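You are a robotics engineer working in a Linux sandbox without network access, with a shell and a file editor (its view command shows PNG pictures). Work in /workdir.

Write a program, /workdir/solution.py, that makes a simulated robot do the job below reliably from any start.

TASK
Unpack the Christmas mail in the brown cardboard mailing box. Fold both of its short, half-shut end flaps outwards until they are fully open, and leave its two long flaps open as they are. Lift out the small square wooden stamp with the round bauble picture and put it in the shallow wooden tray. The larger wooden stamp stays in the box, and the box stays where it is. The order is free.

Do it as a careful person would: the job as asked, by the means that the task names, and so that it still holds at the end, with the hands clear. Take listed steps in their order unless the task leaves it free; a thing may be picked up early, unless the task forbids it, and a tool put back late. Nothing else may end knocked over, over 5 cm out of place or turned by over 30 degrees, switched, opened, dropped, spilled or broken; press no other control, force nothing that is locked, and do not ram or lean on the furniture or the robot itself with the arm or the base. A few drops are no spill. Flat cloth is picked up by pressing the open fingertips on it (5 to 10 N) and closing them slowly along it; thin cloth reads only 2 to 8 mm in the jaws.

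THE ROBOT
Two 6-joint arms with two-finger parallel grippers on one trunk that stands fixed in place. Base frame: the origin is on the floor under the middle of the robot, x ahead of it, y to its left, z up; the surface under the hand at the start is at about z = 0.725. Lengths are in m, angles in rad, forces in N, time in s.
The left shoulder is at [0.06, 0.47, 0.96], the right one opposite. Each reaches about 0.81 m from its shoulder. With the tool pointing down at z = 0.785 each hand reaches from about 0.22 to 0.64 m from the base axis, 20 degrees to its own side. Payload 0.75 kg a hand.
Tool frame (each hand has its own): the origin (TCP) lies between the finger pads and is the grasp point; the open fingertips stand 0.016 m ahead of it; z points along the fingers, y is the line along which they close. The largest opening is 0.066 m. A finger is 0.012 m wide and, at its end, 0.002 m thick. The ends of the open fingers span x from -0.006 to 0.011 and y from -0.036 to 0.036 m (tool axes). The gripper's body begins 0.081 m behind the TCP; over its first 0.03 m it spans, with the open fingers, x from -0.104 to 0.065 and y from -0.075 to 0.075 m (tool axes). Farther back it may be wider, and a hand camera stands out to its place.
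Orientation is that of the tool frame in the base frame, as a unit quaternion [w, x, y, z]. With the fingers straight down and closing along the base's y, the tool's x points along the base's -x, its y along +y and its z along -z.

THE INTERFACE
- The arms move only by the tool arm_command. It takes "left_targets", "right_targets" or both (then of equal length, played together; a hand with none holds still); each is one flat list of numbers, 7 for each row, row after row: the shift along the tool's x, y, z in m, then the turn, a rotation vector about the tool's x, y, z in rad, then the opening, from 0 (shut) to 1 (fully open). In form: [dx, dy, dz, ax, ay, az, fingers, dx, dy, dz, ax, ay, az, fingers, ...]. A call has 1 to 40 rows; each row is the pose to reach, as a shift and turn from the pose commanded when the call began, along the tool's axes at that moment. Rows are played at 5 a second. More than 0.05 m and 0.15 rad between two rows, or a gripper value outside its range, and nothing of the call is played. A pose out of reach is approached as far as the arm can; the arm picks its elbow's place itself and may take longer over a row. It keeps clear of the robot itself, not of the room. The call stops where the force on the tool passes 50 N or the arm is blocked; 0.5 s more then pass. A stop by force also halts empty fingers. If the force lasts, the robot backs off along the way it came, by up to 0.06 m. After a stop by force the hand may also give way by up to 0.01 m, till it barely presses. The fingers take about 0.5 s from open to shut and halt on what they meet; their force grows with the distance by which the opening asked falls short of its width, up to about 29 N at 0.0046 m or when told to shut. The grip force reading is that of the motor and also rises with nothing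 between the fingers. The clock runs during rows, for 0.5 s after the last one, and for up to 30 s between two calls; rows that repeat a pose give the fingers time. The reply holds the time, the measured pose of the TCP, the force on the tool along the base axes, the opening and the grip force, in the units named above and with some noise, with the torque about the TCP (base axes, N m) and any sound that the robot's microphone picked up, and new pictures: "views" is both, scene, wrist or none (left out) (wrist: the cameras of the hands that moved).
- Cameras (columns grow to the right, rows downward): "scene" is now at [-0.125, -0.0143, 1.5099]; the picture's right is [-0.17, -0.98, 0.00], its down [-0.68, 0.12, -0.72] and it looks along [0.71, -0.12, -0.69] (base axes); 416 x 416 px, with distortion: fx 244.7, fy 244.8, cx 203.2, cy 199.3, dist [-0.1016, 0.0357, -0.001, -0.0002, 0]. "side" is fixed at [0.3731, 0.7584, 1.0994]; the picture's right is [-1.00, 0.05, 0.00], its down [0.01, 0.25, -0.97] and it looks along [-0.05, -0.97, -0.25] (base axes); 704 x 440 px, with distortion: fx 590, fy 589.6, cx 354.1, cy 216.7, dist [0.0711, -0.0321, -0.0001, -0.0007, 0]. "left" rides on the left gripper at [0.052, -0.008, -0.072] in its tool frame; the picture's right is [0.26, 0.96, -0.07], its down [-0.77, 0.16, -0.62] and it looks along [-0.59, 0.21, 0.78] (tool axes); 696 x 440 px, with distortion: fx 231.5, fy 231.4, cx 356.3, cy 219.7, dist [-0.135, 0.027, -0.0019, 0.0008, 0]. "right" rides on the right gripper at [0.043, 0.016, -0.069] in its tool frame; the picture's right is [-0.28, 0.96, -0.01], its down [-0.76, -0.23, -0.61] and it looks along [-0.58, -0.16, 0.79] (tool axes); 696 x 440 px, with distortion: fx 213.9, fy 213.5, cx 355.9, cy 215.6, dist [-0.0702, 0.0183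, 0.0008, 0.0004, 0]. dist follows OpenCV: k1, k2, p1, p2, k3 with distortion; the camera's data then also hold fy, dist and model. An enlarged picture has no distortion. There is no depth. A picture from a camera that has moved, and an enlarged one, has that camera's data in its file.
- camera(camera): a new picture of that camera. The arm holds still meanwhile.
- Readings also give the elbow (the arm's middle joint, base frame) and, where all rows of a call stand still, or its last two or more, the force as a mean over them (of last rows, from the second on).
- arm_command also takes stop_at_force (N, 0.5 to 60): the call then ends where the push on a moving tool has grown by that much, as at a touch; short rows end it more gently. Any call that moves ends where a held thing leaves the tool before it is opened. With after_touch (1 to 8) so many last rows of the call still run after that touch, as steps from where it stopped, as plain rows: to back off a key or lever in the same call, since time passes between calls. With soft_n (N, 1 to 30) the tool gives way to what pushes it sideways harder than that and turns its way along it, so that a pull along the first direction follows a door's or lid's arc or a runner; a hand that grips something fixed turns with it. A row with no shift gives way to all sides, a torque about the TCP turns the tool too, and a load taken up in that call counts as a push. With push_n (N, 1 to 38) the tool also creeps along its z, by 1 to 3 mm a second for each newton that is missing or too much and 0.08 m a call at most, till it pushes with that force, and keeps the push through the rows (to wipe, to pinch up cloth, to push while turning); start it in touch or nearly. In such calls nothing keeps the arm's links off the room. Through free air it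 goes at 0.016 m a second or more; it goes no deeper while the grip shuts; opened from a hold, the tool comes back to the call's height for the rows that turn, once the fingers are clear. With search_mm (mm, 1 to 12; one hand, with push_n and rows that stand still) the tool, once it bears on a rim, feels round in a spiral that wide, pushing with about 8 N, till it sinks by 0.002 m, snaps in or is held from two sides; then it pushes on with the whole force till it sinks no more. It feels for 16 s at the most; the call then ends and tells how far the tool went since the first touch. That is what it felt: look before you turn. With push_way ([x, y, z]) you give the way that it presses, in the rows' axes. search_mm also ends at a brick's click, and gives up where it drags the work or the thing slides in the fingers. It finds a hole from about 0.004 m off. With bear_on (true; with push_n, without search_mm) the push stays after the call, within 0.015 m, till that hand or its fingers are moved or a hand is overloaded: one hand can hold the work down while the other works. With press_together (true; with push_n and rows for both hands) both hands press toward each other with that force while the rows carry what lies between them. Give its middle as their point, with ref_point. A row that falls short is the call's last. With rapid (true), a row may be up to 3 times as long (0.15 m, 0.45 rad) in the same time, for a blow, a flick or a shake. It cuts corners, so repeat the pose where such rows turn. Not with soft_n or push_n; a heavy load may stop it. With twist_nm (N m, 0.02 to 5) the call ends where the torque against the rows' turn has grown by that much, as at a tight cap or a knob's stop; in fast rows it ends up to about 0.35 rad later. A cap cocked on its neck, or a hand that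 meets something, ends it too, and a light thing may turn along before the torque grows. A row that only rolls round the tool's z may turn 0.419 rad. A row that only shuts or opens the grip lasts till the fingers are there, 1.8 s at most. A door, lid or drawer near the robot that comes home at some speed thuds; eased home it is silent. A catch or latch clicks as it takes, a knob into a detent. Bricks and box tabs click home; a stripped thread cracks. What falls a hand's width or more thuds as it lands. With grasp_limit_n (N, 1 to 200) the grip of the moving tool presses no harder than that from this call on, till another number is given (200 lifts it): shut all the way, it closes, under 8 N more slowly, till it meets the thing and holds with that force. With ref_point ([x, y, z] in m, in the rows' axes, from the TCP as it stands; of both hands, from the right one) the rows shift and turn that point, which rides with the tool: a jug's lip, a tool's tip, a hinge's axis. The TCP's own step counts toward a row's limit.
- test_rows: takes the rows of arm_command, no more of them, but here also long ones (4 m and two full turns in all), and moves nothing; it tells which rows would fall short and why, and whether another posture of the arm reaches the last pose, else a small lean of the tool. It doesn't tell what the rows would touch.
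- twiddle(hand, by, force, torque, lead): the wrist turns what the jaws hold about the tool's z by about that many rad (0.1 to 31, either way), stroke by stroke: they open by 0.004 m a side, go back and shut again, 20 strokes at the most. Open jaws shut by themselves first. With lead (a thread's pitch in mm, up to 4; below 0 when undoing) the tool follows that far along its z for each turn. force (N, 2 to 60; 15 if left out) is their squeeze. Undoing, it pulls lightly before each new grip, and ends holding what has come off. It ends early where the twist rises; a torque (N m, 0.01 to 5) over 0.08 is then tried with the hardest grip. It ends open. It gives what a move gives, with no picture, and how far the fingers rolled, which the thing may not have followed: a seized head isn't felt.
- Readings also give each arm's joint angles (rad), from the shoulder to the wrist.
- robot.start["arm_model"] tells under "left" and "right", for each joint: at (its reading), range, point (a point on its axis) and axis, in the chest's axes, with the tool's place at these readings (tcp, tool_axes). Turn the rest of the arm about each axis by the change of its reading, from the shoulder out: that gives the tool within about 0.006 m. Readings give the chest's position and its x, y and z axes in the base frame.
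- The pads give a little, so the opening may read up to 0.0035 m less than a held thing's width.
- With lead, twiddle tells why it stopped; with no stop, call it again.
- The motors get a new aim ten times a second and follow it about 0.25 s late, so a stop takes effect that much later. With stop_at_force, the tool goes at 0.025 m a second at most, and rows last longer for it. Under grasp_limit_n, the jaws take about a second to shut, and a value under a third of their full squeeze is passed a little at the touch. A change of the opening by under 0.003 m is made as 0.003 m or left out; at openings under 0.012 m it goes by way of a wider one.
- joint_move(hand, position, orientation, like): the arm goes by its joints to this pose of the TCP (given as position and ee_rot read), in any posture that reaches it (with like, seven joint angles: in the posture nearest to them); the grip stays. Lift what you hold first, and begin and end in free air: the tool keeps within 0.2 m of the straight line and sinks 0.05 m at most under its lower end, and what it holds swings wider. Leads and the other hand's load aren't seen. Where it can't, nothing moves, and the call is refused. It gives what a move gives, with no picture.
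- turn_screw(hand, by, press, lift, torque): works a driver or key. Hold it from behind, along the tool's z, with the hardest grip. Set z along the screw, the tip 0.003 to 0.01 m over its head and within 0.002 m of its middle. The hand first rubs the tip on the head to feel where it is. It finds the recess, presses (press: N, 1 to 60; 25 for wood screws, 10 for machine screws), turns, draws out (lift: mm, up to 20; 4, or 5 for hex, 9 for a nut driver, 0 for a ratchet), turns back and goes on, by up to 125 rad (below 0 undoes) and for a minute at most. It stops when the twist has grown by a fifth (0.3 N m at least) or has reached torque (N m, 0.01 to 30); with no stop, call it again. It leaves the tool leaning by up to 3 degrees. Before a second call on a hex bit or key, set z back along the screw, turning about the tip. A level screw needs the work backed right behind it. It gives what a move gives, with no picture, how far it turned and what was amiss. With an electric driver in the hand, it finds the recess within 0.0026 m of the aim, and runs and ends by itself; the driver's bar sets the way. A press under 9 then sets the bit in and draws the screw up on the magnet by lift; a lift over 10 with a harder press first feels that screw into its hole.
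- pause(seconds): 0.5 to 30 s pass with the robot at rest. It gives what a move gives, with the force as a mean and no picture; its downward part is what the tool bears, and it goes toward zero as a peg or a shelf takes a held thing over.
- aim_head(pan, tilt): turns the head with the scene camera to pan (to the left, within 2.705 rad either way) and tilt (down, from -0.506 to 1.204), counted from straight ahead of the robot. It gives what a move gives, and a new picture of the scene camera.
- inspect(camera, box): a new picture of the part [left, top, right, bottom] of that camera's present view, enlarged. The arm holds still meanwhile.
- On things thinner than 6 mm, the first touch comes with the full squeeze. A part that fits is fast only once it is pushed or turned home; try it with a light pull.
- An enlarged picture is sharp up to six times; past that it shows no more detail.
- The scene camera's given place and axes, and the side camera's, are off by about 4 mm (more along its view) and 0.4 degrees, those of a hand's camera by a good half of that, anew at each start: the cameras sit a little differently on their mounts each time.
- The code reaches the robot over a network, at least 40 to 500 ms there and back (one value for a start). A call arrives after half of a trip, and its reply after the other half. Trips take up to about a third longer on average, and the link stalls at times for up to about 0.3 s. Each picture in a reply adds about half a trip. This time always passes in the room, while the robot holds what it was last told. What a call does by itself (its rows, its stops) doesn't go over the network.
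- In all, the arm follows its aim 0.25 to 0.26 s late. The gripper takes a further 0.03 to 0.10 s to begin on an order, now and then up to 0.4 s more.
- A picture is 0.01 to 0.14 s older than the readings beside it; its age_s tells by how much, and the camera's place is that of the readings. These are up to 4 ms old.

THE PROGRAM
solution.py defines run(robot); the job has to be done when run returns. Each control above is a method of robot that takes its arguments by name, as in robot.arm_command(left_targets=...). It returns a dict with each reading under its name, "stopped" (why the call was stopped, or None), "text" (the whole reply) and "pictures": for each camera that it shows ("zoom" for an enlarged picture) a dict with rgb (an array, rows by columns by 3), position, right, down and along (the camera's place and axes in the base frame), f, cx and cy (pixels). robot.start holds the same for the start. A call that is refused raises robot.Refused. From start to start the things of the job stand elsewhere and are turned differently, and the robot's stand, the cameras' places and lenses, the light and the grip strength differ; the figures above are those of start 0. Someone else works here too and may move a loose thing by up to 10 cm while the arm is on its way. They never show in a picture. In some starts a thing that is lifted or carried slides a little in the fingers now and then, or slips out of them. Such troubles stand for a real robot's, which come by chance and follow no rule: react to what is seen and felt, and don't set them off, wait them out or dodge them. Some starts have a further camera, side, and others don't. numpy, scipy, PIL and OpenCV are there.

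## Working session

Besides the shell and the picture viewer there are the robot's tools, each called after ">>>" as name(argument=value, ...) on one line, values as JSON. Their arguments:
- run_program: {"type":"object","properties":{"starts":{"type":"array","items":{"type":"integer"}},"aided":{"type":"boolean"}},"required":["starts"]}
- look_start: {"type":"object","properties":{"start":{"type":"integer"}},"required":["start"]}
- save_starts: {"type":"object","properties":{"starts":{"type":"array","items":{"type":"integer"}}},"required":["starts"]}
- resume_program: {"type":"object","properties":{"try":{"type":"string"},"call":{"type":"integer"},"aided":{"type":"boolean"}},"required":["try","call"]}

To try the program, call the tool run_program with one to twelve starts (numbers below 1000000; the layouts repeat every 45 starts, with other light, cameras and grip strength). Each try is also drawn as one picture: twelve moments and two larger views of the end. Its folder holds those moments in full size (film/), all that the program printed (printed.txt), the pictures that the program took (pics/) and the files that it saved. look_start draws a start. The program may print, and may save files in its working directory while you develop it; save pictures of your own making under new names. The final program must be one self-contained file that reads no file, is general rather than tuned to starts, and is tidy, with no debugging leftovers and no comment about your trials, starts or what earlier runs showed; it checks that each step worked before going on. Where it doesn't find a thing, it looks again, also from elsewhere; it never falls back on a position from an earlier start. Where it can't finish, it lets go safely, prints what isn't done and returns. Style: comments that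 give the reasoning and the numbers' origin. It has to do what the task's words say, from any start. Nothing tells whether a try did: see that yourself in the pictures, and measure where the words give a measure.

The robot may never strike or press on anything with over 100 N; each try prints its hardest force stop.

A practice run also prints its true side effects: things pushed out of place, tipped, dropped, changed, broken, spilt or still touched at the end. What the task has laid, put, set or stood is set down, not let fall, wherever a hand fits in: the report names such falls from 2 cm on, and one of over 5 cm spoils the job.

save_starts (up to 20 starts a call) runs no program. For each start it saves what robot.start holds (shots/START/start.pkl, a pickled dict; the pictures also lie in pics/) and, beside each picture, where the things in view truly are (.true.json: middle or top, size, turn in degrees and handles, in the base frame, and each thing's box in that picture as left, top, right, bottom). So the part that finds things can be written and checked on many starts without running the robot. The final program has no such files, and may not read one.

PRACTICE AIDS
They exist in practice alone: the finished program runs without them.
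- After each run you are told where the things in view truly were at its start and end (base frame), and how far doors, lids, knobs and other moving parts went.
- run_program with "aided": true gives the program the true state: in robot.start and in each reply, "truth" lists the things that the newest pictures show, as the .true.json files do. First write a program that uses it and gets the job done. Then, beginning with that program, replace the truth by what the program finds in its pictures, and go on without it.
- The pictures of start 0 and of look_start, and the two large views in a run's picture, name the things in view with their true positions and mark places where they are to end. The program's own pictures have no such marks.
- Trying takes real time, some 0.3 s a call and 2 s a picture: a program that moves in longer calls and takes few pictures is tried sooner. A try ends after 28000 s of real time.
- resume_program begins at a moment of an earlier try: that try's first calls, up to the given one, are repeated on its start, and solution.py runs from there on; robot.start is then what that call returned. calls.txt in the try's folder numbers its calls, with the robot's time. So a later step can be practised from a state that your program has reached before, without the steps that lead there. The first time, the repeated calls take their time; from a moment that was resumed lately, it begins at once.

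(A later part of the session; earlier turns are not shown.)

>>> run_program(starts=[1029,2515,7196,13542,27043,48869,90000,135001,270002,450003,720004,900005])

```text
start 1029: the program ran to its end; ended at 323 s after 140 calls; force stops 0; side effects: none; picture: runs/025_start1029/film.png
truly, at the start (base frame, m): mailing box left flap middle [0.534, 0.272, 0.797], turned to 30.0 degrees (shut 0.0, open 112.0); mailing box right flap middle [0.539, 0.018, 0.797], turned to 30.0 degrees (shut 0.0, open 106.0); bauble stamp middle [0.536, 0.145, 0.751], turned -89.0 degrees; wooden stamp tray top [0.509, -0.203, 0.72], turned -113.0 degrees; mailing box front flap middle [0.469, 0.144, 0.813], turned to 116.0 degrees (shut 0.0, open 116.0); mailing box back flap middle [0.596, 0.146, 0.815], turned to 99.0 degrees (shut 0.0, open 99.0); mailing box middle [0.536, 0.145, 0.751], turned -89.0 degrees; gingerbread stamp middle [0.536, 0.145, 0.73], turned -89.0 degrees; wooden stamp tray middle [0.509, -0.203, 0.728], turned -113.0 degrees; snowflake stamp middle [0.587, -0.137, 0.731], turned -120.0 degrees; tree stamp middle [0.555, -0.213, 0.731], turned -118.0 degrees; star stamp middle [0.526, -0.29, 0.731], turned -109.0 degrees
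truly, at the end (base frame, m): mailing box left flap middle [0.548, 0.311, 0.807], turned to 116.8 degrees (shut 0.0, open 112.0); mailing box right flap middle [0.538, -0.017, 0.802], turned to 136.0 degrees (shut 0.0, open 106.0); bauble stamp middle [0.471, -0.235, 0.731], turned 150.0 degrees; wooden stamp tray top [0.509, -0.203, 0.72], turned -113.0 degrees
truly, parts that move: mailing box left flap turns from 0 (shut) to 112 (open) degrees: 30 at the start, 30 to 121.1 on the way, 116.8 at the end; mailing box right flap turns from 0 (shut) to 106 (open) degrees: 30 at the start, 29.8 to 136 on the way, 136 at the end; mailing box front flap turns from 0 (shut) to 116 (open) degrees: 116 at the start, 116 to 116.3 on the way, 116.3 at the end; mailing box back flap turns from 0 (shut) to 99 (open) degrees: 99 at the start, 99 to 99.4 on the way, 99.4 at the end
Done: both end flaps are open and the bauble stamp lies in the tray.

start 2515: the program ran to its end; ended at 402 s after 164 calls; force stops 0; side effects: none; picture: runs/025_start2515/film.png
truly, at the start (base frame, m): mailing box left flap middle [0.528, 0.27, 0.8], turned to 30.0 degrees (shut 0.0, open 112.0); mailing box right flap middle [0.49, 0.012, 0.8], turned to 30.0 degrees (shut 0.0, open 106.0); bauble stamp middle [0.509, 0.141, 0.751], turned -98.0 degrees; wooden stamp tray top [0.384, -0.168, 0.721], turned 169.0 degrees; mailing box front flap middle [0.44, 0.151, 0.816], turned to 116.0 degrees (shut 0.0, open 116.0); mailing box back flap middle [0.57, 0.132, 0.819], turned to 99.0 degrees (shut 0.0, open 99.0); mailing box middle [0.509, 0.141, 0.753], turned -98.0 degrees; gingerbread stamp middle [0.509, 0.141, 0.73], turned -98.0 degrees; star stamp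 middle [0.305, -0.206, 0.732], turned 173.0 degrees; wooden stamp tray middle [0.384, -0.168, 0.728], turned 169.0 degrees; tree stamp middle [0.383, -0.217, 0.732], turned 164.0 degrees; white wrapping paper middle [0.739, 0.131, 0.734]; snowflake stamp middle [0.46, -0.233, 0.732], turned 162.0 degrees; paper gift bag middle [0.751, 0.127, 0.728]; large cellophane bag middle [0.75, 0.106, 0.733]
truly, at the end (base frame, m): mailing box left flap middle [0.54, 0.302, 0.81], turned to 118.7 degrees (shut 0.0, open 112.0); mailing box right flap middle [0.485, -0.024, 0.81], turned to 118.9 degrees (shut 0.0, open 106.0); bauble stamp middle [0.328, -0.105, 0.732], turned 178.0 degrees; wooden stamp tray top [0.384, -0.168, 0.721], turned 169.0 degrees; ink mixing tile middle [0.513, -0.535, 0.719], turned -81.0 degrees
truly, parts that move: mailing box left flap turns from 0 (shut) to 112 (open) degrees: 30 at the start, 30 to 118.7 on the way, 118.7 at the end; mailing box right flap turns from 0 (shut) to 106 (open) degrees: 30 at the start, 29.9 to 118.9 on the way, 118.9 at the end; mailing box front flap turns from 0 (shut) to 116 (open) degrees: 116 at the start, 116 to 116.3 on the way, 116.3 at the end; mailing box back flap turns from 0 (shut) to 99 (open) degrees: 99 at the start, 99 to 99.1 on the way, 99.1 at the end; embossing press lever turns from 0 (shut) to 23 (open) degrees: -0 at the start, -0 to -0 on the way, -0 at the end
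Broke off: the left arm stopped in row 13 (left hand): the held thing left the tool; the commanded pose is now the measured one
Broke off: the left arm stopped in row 13 (left hand): the held thing left the tool; the commanded pose is now the measured one
Done: both end flaps are open and the bauble stamp lies in the tray.

start 7196: the program ran to its end; ended at 328 s after 139 calls; force stops 0; side effects: none; picture: runs/025_start7196/film.png
truly, at the start (base frame, m): mailing box left flap middle [0.473, 0.238, 0.888], turned to 30.0 degrees (shut 0.0, open 112.0); mailing box right flap middle [0.438, -0.038, 0.888], turned to 30.0 degrees (shut 0.0, open 106.0); bauble stamp middle [0.456, 0.1, 0.835], turned -97.0 degrees; wooden stamp tray top [0.429, -0.335, 0.802], turned 89.0 degrees; mailing box front flap middle [0.382, 0.109, 0.904], turned to 116.0 degrees (shut 0.0, open 116.0); mailing box back flap middle [0.52, 0.092, 0.907], turned to 99.0 degrees (shut 0.0, open 99.0); mailing box middle [0.456, 0.1, 0.836], turned -97.0 degrees; star stamp middle [0.375, -0.255, 0.814], turned 94.0 degrees; gingerbread stamp middle [0.456, 0.1, 0.811], turned -97.0 degrees; tree stamp middle [0.379, -0.344, 0.814], turned 85.0 degrees; wooden stamp tray middle [0.429, -0.335, 0.811], turned 89.0 degrees; snowflake stamp middle [0.377, -0.433, 0.814], turned 82.0 degrees
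truly, at the end (base frame, m): mailing box left flap middle [0.481, 0.277, 0.898], turned to 119.1 degrees (shut 0.0, open 112.0); mailing box right flap middle [0.436, -0.073, 0.897], turned to 121.3 degrees (shut 0.0, open 106.0); bauble stamp middle [0.481, -0.35, 0.814], turned 85.0 degrees; wooden stamp tray top [0.429, -0.335, 0.802], turned 89.0 degrees; snowflake stamp middle [0.377, -0.433, 0.814], turned 82.0 degrees; tree stamp middle [0.379, -0.344, 0.814], turned 85.0 degrees; wooden stamp tray middle [0.429, -0.335, 0.811], turned 89.0 degrees; ink mixing tile middle [0.53, -0.641, 0.799], turned -65.0 degrees; star stamp middle [0.376, -0.255, 0.814], turned 94.0 degrees; felt wiping block middle [0.657, -0.592, 0.809], turned -22.0 degrees
truly, parts that move: mailing box left flap turns from 0 (shut) to 112 (open) degrees: 30 at the start, 30 to 119.1 on the way, 119.1 at the end; mailing box right flap turns from 0 (shut) to 106 (open) degrees: 30 at the start, 29.9 to 121.3 on the way, 121.3 at the end; mailing box front flap turns from 0 (shut) to 116 (open) degrees: 116 at the start, 116 to 116.1 on the way, 116.1 at the end; mailing box back flap turns from 0 (shut) to 99 (open) degrees: 99 at the start, 99 to 99 on the way, 99 at the end
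Done: both end flaps are open and the bauble stamp lies in the tray.

start 13542: the program ran to its end; ended at 406 s after 158 calls; force stops 0; side effects: none; picture: runs/025_start13542/film.png
truly, at the start (base frame, m): mailing box left flap middle [0.491, 0.284, 0.816], turned to 30.0 degrees (shut 0.0, open 112.0); mailing box right flap middle [0.512, 0.036, 0.816], turned to 30.0 degrees (shut 0.0, open 106.0); bauble stamp middle [0.501, 0.16, 0.771], turned -85.0 degrees; wooden stamp tray top [0.488, -0.175, 0.741], turned 18.0 degrees; mailing box front flap middle [0.436, 0.154, 0.831], turned to 116.0 degrees (shut 0.0, open 116.0); mailing box back flap middle [0.56, 0.165, 0.833], turned to 99.0 degrees (shut 0.0, open 99.0); mailing box middle [0.501, 0.16, 0.771], turned -85.0 degrees; gingerbread stamp middle [0.501, 0.16, 0.75], turned -85.0 degrees; snowflake stamp middle [0.386, -0.16, 0.752], turned 11.0 degrees; tree stamp middle [0.465, -0.135, 0.752], turned 14.0 degrees; wooden stamp tray middle [0.488, -0.175, 0.749], turned 18.0 degrees; star stamp middle [0.544, -0.105, 0.752], turned 23.0 degrees
truly, at the end (base frame, m): mailing box left flap middle [0.492, 0.324, 0.824], turned to 121.2 degrees (shut 0.0, open 112.0); mailing box right flap middle [0.507, 0.006, 0.824], turned to 122.8 degrees (shut 0.0, open 106.0); bauble stamp middle [0.502, -0.194, 0.752], turned 156.0 degrees; wooden stamp tray top [0.488, -0.175, 0.741], turned 18.0 degrees
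truly, parts that move: mailing box left flap turns from 0 (shut) to 112 (open) degrees: 30 at the start, 30 to 121.2 on the way, 121.2 at the end; mailing box right flap turns from 0 (shut) to 106 (open) degrees: 30 at the start, 29.8 to 122.8 on the way, 122.8 at the end; mailing box front flap turns from 0 (shut) to 116 (open) degrees: 116 at the start, 116 to 116.5 on the way, 116.5 at the end; mailing box back flap turns from 0 (shut) to 99 (open) degrees: 99 at the start, 99 to 99.2 on the way, 99.2 at the end; embossing press lever turns from 0 (shut) to 23 (open) degrees: -0 at the start, -0 to -0 on the way, -0 at the end
Done: both end flaps are open and the bauble stamp lies in the tray.

start 27043: the program ran to its end; ended at 340 s after 146 calls; force stops 0; side effects: none; picture: runs/025_start27043/film.png
truly, at the start (base frame, m): mailing box left flap middle [0.493, 0.264, 0.769], turned to 30.0 degrees (shut 0.0, open 112.0); mailing box right flap middle [0.48, 0.021, 0.769], turned to 30.0 degrees (shut 0.0, open 106.0); bauble stamp middle [0.487, 0.142, 0.727], turned -93.0 degrees; wooden stamp tray top [0.501, -0.182, 0.697], turned -76.0 degrees; mailing box front flap middle [0.422, 0.146, 0.784], turned to 116.0 degrees (shut 0.0, open 116.0); mailing box back flap middle [0.544, 0.139, 0.786], turned to 99.0 degrees (shut 0.0, open 99.0); mailing box middle [0.487, 0.142, 0.726], turned -93.0 degrees; gingerbread stamp middle [0.487, 0.142, 0.706], turned -93.0 degrees; snowflake stamp middle [0.527, -0.081, 0.708], turned -83.0 degrees; wooden stamp tray middle [0.501, -0.182, 0.705], turned -76.0 degrees; tree stamp middle [0.546, -0.161, 0.708], turned -81.0 degrees; white wrapping paper middle [0.711, 0.176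, 0.71]; paper gift bag middle [0.723, 0.173, 0.704]; large cellophane bag middle [0.725, 0.153, 0.709]
truly, at the end (base frame, m): mailing box left flap middle [0.494, 0.302, 0.774], turned to 134.0 degrees (shut 0.0, open 112.0); mailing box right flap middle [0.484, -0.012, 0.778], turned to 120.4 degrees (shut 0.0, open 106.0); bauble stamp middle [0.464, -0.157, 0.708], turned 147.0 degrees; wooden stamp tray top [0.501, -0.182, 0.697], turned -76.0 degrees
truly, parts that move: mailing box left flap turns from 0 (shut) to 112 (open) degrees: 30 at the start, 30 to 134 on the way, 134 at the end; mailing box right flap turns from 0 (shut) to 106 (open) degrees: 30 at the start, 29.8 to 120.4 on the way, 120.4 at the end; mailing box front flap turns from 0 (shut) to 116 (open) degrees: 116 at the start, 116 to 116.4 on the way, 116.4 at the end; mailing box back flap turns from 0 (shut) to 99 (open) degrees: 99 at the start, 99 to 99.1 on the way, 99.1 at the end; postal scale tare button slides from 0 (shut) to 2 (open) mm: -0 at the start, -0 to -0 on the way, -0 at the end
Done: both end flaps are open and the bauble stamp lies in the tray.

start 48869: the program ran to its end; ended at 346 s after 143 calls; force stops 0; side effects: none; picture: runs/025_start48869/film.png
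truly, at the start (base frame, m): mailing box left flap middle [0.486, 0.334, 0.783], turned to 30.0 degrees (shut 0.0, open 112.0); mailing box right flap middle [0.516, 0.076, 0.783], turned to 30.0 degrees (shut 0.0, open 106.0); bauble stamp middle [0.501, 0.205, 0.743], turned -83.0 degrees; wooden stamp tray top [0.524, -0.134, 0.71], turned -20.0 degrees; mailing box front flap middle [0.433, 0.197, 0.799], turned to 116.0 degrees (shut 0.0, open 116.0); mailing box back flap middle [0.561, 0.212, 0.801], turned to 99.0 degrees (shut 0.0, open 99.0); snowflake stamp middle [0.455, -0.06, 0.721], turned -27.0 degrees; mailing box middle [0.501, 0.205, 0.739], turned -83.0 degrees; gingerbread stamp middle [0.501, 0.205, 0.72], turned -83.0 degrees; tree stamp middle [0.531, -0.089, 0.721], turned -25.0 degrees; wooden stamp tray middle [0.524, -0.134, 0.717], turned -20.0 degrees; star stamp middle [0.609, -0.113, 0.721], turned -16.0 degrees; white wrapping paper middle [0.737, 0.242, 0.723]; paper gift bag middle [0.75, 0.24, 0.716]; large cellophane bag middle [0.752, 0.219, 0.722]
truly, at the end (base frame, m): mailing box left flap middle [0.485, 0.374, 0.79], turned to 131.2 degrees (shut 0.0, open 112.0); mailing box right flap middle [0.518, 0.039, 0.79], turned to 131.7 degrees (shut 0.0, open 106.0); bauble stamp middle [0.51, -0.149, 0.721], turned 156.0 degrees; wooden stamp tray top [0.527, -0.131, 0.71], turned -20.0 degrees
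truly, parts that move: mailing box left flap turns from 0 (shut) to 112 (open) degrees: 30 at the start, 30 to 131.2 on the way, 131.2 at the end; mailing box right flap turns from 0 (shut) to 106 (open) degrees: 30 at the start, 29.8 to 131.7 on the way, 131.7 at the end; mailing box front flap turns from 0 (shut) to 116 (open) degrees: 116 at the start, 116 to 116.4 on the way, 116.4 at the end; mailing box back flap turns from 0 (shut) to 99 (open) degrees: 99 at the start, 99 to 99.1 on the way, 99.1 at the end
Done: both end flaps are open and the bauble stamp lies in the tray.

start 90000: the program ran to its end; ended at 401 s after 170 calls; force stops 0; side effects: none; picture: runs/025_start90000/film.png
truly, at the start (base frame, m): mailing box left flap middle [0.465, 0.206, 0.804], turned to 30.0 degrees (shut 0.0, open 112.0); mailing box right flap middle [0.444, -0.055, 0.804], turned to 30.0 degrees (shut 0.0, open 106.0); bauble stamp middle [0.454, 0.076, 0.764], turned -95.0 degrees; wooden stamp tray top [0.433, -0.26, 0.731], turned 89.0 degrees; mailing box back flap middle [0.516, 0.071, 0.822], turned to 99.0 degrees (shut 0.0, open 99.0); mailing box front flap middle [0.385, 0.081, 0.819], turned to 116.0 degrees (shut 0.0, open 116.0); star stamp middle [0.381, -0.188, 0.743], turned 94.0 degrees; mailing box middle [0.454, 0.076, 0.759], turned -95.0 degrees; gingerbread stamp middle [0.454, 0.076, 0.74], turned -95.0 degrees; tree stamp middle [0.384, -0.268, 0.743], turned 85.0 degrees; wooden stamp tray middle [0.433, -0.26, 0.739], turned 89.0 degrees; snowflake stamp middle [0.382, -0.347, 0.743], turned 82.0 degrees; white wrapping paper middle [0.699, 0.094, 0.745]; white chipboard tag middle [0.726, 0.393, 0.725],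 turned 14.0 degrees; paper gift bag middle [0.712, 0.09, 0.737]; large cellophane bag middle [0.711, 0.069, 0.743]
truly, at the end (base frame, m): mailing box left flap middle [0.471, 0.25, 0.813], turned to 120.2 degrees (shut 0.0, open 112.0); mailing box right flap middle [0.443, -0.082, 0.813], turned to 123.5 degrees (shut 0.0, open 106.0); bauble stamp middle [0.476, -0.205, 0.743], turned 144.0 degrees; wooden stamp tray top [0.433, -0.26, 0.731], turned 89.0 degrees; snowflake stamp middle [0.383, -0.347, 0.743], turned 82.0 degrees; ink mixing tile middle [0.462, -0.573, 0.728], turned -104.0 degrees; tree stamp middle [0.384, -0.268, 0.743], turned 85.0 degrees
truly, parts that move: mailing box left flap turns from 0 (shut) to 112 (open) degrees: 30 at the start, 30 to 120.2 on the way, 120.2 at the end; mailing box right flap turns from 0 (shut) to 106 (open) degrees: 30 at the start, 29.9 to 123.6 on the way, 123.5 at the end; mailing box back flap turns from 0 (shut) to 99 (open) degrees: 99 at the start, 99 to 99.1 on the way, 99.1 at the end; mailing box front flap turns from 0 (shut) to 116 (open) degrees: 116 at the start, 116 to 116.2 on the way, 116.2 at the end
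Broke off: the left arm stopped in row 8 (left hand): the held thing left the tool; the commanded pose is now the measured one
Done: both end flaps are open and the bauble stamp lies in the tray.

start 135001: the program ran to its end; ended at 334 s after 141 calls; force stops 0; side effects: none; picture: runs/025_start135001/film.png
truly, at the start (base frame, m): mailing box left flap middle [0.488, 0.229, 0.791], turned to 30.0 degrees (shut 0.0, open 112.0); mailing box right flap middle [0.499, -0.022, 0.791], turned to 30.0 degrees (shut 0.0, open 106.0); bauble stamp middle [0.494, 0.104, 0.747], turned -88.0 degrees; wooden stamp tray top [0.447, -0.315, 0.716], turned 88.0 degrees; mailing box front flap middle [0.427, 0.101, 0.806], turned to 116.0 degrees (shut 0.0, open 116.0); star stamp middle [0.399, -0.244, 0.727], turned 93.0 degrees; mailing box back flap middle [0.552, 0.106, 0.809], turned to 99.0 degrees (shut 0.0, open 99.0); mailing box middle [0.494, 0.104, 0.746], turned -88.0 degrees; tree stamp middle [0.401, -0.322, 0.727], turned 84.0 degrees; gingerbread stamp middle [0.494, 0.104, 0.725], turned -88.0 degrees; wooden stamp tray middle [0.447, -0.315, 0.724], turned 88.0 degrees; snowflake stamp middle [0.398, -0.399, 0.727], turned 81.0 degrees
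truly, at the end (base frame, m): mailing box left flap middle [0.488, 0.274, 0.797], turned to 132.7 degrees (shut 0.0, open 112.0); mailing box right flap middle [0.493, -0.049, 0.8], turned to 122.3 degrees (shut 0.0, open 106.0); bauble stamp middle [0.504, -0.331, 0.727], turned 93.0 degrees; wooden stamp tray top [0.448, -0.315, 0.716], turned 88.0 degrees; snowflake stamp middle [0.398, -0.399, 0.727], turned 81.0 degrees; tree stamp middle [0.401, -0.321, 0.727], turned 84.0 degrees; wooden stamp tray middle [0.448, -0.315, 0.724], turned 88.0 degrees
truly, parts that move: mailing box left flap turns from 0 (shut) to 112 (open) degrees: 30 at the start, 30 to 132.7 on the way, 132.7 at the end; mailing box right flap turns from 0 (shut) to 106 (open) degrees: 30 at the start, 29.8 to 122.3 on the way, 122.3 at the end; mailing box front flap turns from 0 (shut) to 116 (open) degrees: 116 at the start, 116 to 116.3 on the way, 116.3 at the end; mailing box back flap turns from 0 (shut) to 99 (open) degrees: 99 at the start, 99 to 99.1 on the way, 99.1 at the end
Done: both end flaps are open and the bauble stamp lies in the tray.

start 270002: the program ran to its end; ended at 323 s after 139 calls; force stops 0; side effects: none; picture: runs/025_start270002/film.png
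truly, at the start (base frame, m): mailing box left flap middle [0.456, 0.295, 0.796], turned to 30.0 degrees (shut 0.0, open 112.0); mailing box right flap middle [0.457, 0.021, 0.796], turned to 30.0 degrees (shut 0.0, open 106.0); bauble stamp middle [0.457, 0.158, 0.756], turned -90.0 degrees; wooden stamp tray top [0.372, -0.229, 0.724], turned 86.0 degrees; mailing box front flap middle [0.384, 0.158, 0.812], turned to 116.0 degrees (shut 0.0, open 116.0); mailing box back flap middle [0.521, 0.158, 0.814], turned to 99.0 degrees (shut 0.0, open 99.0); star stamp middle [0.321, -0.15, 0.736], turned 91.0 degrees; mailing box middle [0.457, 0.158, 0.752], turned -90.0 degrees; gingerbread stamp middle [0.457, 0.158, 0.734], turned -90.0 degrees; tree stamp middle [0.32, -0.235, 0.736], turned 82.0 degrees; wooden stamp tray middle [0.372, -0.229, 0.732], turned 86.0 degrees; snowflake stamp middle [0.315, -0.32, 0.736], turned 80.0 degrees; white wrapping paper middle [0.704, 0.185, 0.738]
truly, at the end (base frame, m): mailing box left flap middle [0.455, 0.334, 0.806], turned to 119.8 degrees (shut 0.0, open 112.0); mailing box right flap middle [0.459, -0.014, 0.806], turned to 118.6 degrees (shut 0.0, open 106.0); bauble stamp middle [0.424, -0.219, 0.736], turned 150.0 degrees; wooden stamp tray top [0.372, -0.229, 0.724], turned 86.0 degrees; snowflake stamp middle [0.315, -0.32, 0.736], turned 80.0 degrees; ink mixing tile middle [0.548, -0.517, 0.722], turned -65.0 degrees
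truly, parts that move: mailing box left flap turns from 0 (shut) to 112 (open) degrees: 30 at the start, 30 to 119.8 on the way, 119.8 at the end; mailing box right flap turns from 0 (shut) to 106 (open) degrees: 30 at the start, 29.9 to 118.6 on the way, 118.6 at the end; mailing box front flap turns from 0 (shut) to 116 (open) degrees: 116 at the start, 116 to 116.1 on the way, 116.1 at the end; mailing box back flap turns from 0 (shut) to 99 (open) degrees: 99 at the start, 99 to 99 on the way, 99 at the end
Done: both end flaps are open and the bauble stamp lies in the tray.

start 450003: the program ran to its end; ended at 328 s after 142 calls; force stops 0; side effects: none; picture: runs/025_start450003/film.png
truly, at the start (base frame, m): mailing box left flap middle [0.462, 0.324, 0.886], turned to 30.0 degrees (shut 0.0, open 112.0); mailing box right flap middle [0.479, 0.045, 0.886], turned to 30.0 degrees (shut 0.0, open 106.0); bauble stamp middle [0.47, 0.185, 0.841], turned -87.0 degrees; wooden stamp tray top [0.384, -0.185, 0.806], turned -137.0 degrees; mailing box front flap middle [0.397, 0.18, 0.902], turned to 116.0 degrees (shut 0.0, open 116.0); mailing box back flap middle [0.536, 0.188, 0.905], turned to 99.0 degrees (shut 0.0, open 99.0); wooden stamp tray middle [0.384, -0.185, 0.815], turned -137.0 degrees; mailing box middle [0.47, 0.185, 0.837], turned -87.0 degrees; gingerbread stamp middle [0.47, 0.185, 0.816], turned -87.0 degrees; tree stamp middle [0.43, -0.22, 0.819], turned -141.0 degrees; snowflake stamp middle [0.494, -0.16, 0.819], turned -144.0 degrees; star stamp middle [0.37, -0.283, 0.819], turned -132.0 degrees
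truly, at the end (base frame, m): mailing box left flap middle [0.472, 0.364, 0.896], turned to 120.5 degrees (shut 0.0, open 112.0); mailing box right flap middle [0.475, 0.008, 0.895], turned to 123.4 degrees (shut 0.0, open 106.0); bauble stamp middle [0.356, -0.148, 0.819], turned -114.0 degrees; wooden stamp tray top [0.384, -0.185, 0.806], turned -137.0 degrees; star stamp middle [0.37, -0.283, 0.819], turned -132.0 degrees; mailing box front flap middle [0.399, 0.186, 0.902], turned to 116.1 degrees (shut 0.0, open 116.0); ink mixing tile middle [0.613, -0.538, 0.803], turned -77.0 degrees; tree stamp middle [0.43, -0.22, 0.819], turned -141.0 degrees; mailing box back flap middle [0.539, 0.187, 0.905], turned to 99.1 degrees (shut 0.0, open 99.0)
truly, parts that move: mailing box left flap turns from 0 (shut) to 112 (open) degrees: 30 at the start, 30 to 120.5 on the way, 120.5 at the end; mailing box right flap turns from 0 (shut) to 106 (open) degrees: 30 at the start, 29.9 to 123.4 on the way, 123.4 at the end; mailing box front flap turns from 0 (shut) to 116 (open) degrees: 116 at the start, 116 to 116.1 on the way, 116.1 at the end; mailing box back flap turns from 0 (shut) to 99 (open) degrees: 99 at the start, 99 to 99.1 on the way, 99.1 at the end
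Done: both end flaps are open and the bauble stamp lies in the tray.

start 720004: the program ran to its end; ended at 328 s after 133 calls; force stops 0; side effects: none; picture: runs/025_start720004/film.png
truly, at the start (base frame, m): mailing box left flap middle [0.562, 0.273, 0.894], turned to 30.0 degrees (shut 0.0, open 112.0); mailing box right flap middle [0.526, -0.036, 0.894], turned to 30.0 degrees (shut 0.0, open 106.0); bauble stamp middle [0.544, 0.119, 0.843], turned -97.0 degrees; wooden stamp tray top [0.443, -0.217, 0.808], turned -8.0 degrees; mailing box front flap middle [0.462, 0.128, 0.912], turned to 116.0 degrees (shut 0.0, open 116.0); snowflake stamp middle [0.346, -0.153, 0.821], turned -14.0 degrees; tree stamp middle [0.44, -0.166, 0.821], turned -12.0 degrees; wooden stamp tray middle [0.443, -0.217, 0.817], turned -8.0 degrees; mailing box back flap middle [0.616, 0.11, 0.915], turned to 99.0 degrees (shut 0.0, open 99.0); mailing box middle [0.544, 0.119, 0.842], turned -97.0 degrees; gingerbread stamp middle [0.544, 0.119, 0.818], turned -97.0 degrees; star stamp middle [0.534, -0.174, 0.821], turned -3.0 degrees
truly, at the end (base frame, m): mailing box left flap middle [0.564, 0.31, 0.903], turned to 125.5 degrees (shut 0.0, open 112.0); mailing box right flap middle [0.514, -0.086, 0.904], turned to 122.3 degrees (shut 0.0, open 106.0); bauble stamp middle [0.441, -0.251, 0.821], turned -37.0 degrees; wooden stamp tray top [0.443, -0.217, 0.808], turned -8.0 degrees; ink mixing tile middle [0.577, -0.621, 0.805], turned -46.0 degrees; wooden stamp tray middle [0.443, -0.217, 0.817], turned -8.0 degrees
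truly, parts that move: mailing box left flap turns from 0 (shut) to 112 (open) degrees: 30 at the start, 30 to 125.5 on the way, 125.5 at the end; mailing box right flap turns from 0 (shut) to 106 (open) degrees: 30 at the start, 29.7 to 122.3 on the way, 122.3 at the end; mailing box front flap turns from 0 (shut) to 116 (open) degrees: 116 at the start, 116 to 116.4 on the way, 116.4 at the end; mailing box back flap turns from 0 (shut) to 99 (open) degrees: 99 at the start, 99 to 99.1 on the way, 99.1 at the end
Done: both end flaps are open and the bauble stamp lies in the tray.

start 900005: the program ran to its end; ended at 362 s after 145 calls; force stops 0; side effects: none; picture: runs/025_start900005/film.png
truly, at the start (base frame, m): mailing box left flap middle [0.55, 0.232, 0.79], turned to 30.0 degrees (shut 0.0, open 112.0); mailing box right flap middle [0.524, -0.019, 0.79], turned to 30.0 degrees (shut 0.0, open 106.0); bauble stamp middle [0.537, 0.107, 0.752], turned -96.0 degrees; wooden stamp tray top [0.498, -0.271, 0.721], turned 90.0 degrees; mailing box front flap middle [0.47, 0.113, 0.805], turned to 116.0 degrees (shut 0.0, open 116.0); star stamp middle [0.443, -0.193, 0.732], turned 95.0 degrees; mailing box back flap middle [0.596, 0.1, 0.808], turned to 99.0 degrees (shut 0.0, open 99.0); mailing box middle [0.537, 0.107, 0.748], turned -96.0 degrees; tree stamp middle [0.448, -0.282, 0.732], turned 86.0 degrees; gingerbread stamp middle [0.537, 0.107, 0.73], turned -96.0 degrees; wooden stamp tray middle [0.498, -0.271, 0.729], turned 90.0 degrees; snowflake stamp middle [0.449, -0.371, 0.732], turned 84.0 degrees
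truly, at the end (base frame, m): mailing box left flap middle [0.557, 0.266, 0.797], turned to 128.9 degrees (shut 0.0, open 112.0); mailing box right flap middle [0.523, -0.056, 0.8], turned to 117.9 degrees (shut 0.0, open 106.0); bauble stamp middle [0.54, -0.208, 0.732], turned -96.0 degrees; wooden stamp tray top [0.498, -0.271, 0.721], turned 90.0 degrees; snowflake stamp middle [0.449, -0.37, 0.732], turned 84.0 degrees
truly, parts that move: mailing box left flap turns from 0 (shut) to 112 (open) degrees: 30 at the start, 30 to 128.9 on the way, 128.9 at the end; mailing box right flap turns from 0 (shut) to 106 (open) degrees: 30 at the start, 29.9 to 117.9 on the way, 117.9 at the end; mailing box front flap turns from 0 (shut) to 116 (open) degrees: 116 at the start, 116 to 116.1 on the way, 116.1 at the end; mailing box back flap turns from 0 (shut) to 99 (open) degrees: 99 at the start, 99 to 99 on the way, 99 at the end
Done: both end flaps are open and the bauble stamp lies in the tray.
```

```bash
cd /workdir/dev && python3 - <<'E'
import cv2,glob,numpy as np
T=[]
for s in [1029,2515,7196,13542,27043,48869,90000,135001,270002,450003,720004,900005]:
    f=sorted(glob.glob(f'/workdir/runs/025_start{s}/pics/*.png'))
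    im=cv2.imread(f[-2]); h,w=im.shape[:2]; im=cv2.resize(im[:int(h*.62)],(480,298),interpolation=cv2.INTER_AREA)
    box=cv2.imread(f[-4]); h,w=box.shape[:2]; box=cv2.resize(box[int(h*.2):int(h*.72)],(330,172),interpolation=cv2.INTER_AREA)
    st=cv2.resize(cv2.imread(f[-1]),(172,172),interpolation=cv2.INTER_AREA)
    t=np.hstack([box,st]); cv2.putText(t,str(s),(4,165),0,.55,(0,0,255),2); T.append(t)
cv2.imwrite('v.png',np.vstack([np.hstack(T[i:i+3]) for i in range(0,12,3)]))
E
```

```text
(no output)
```

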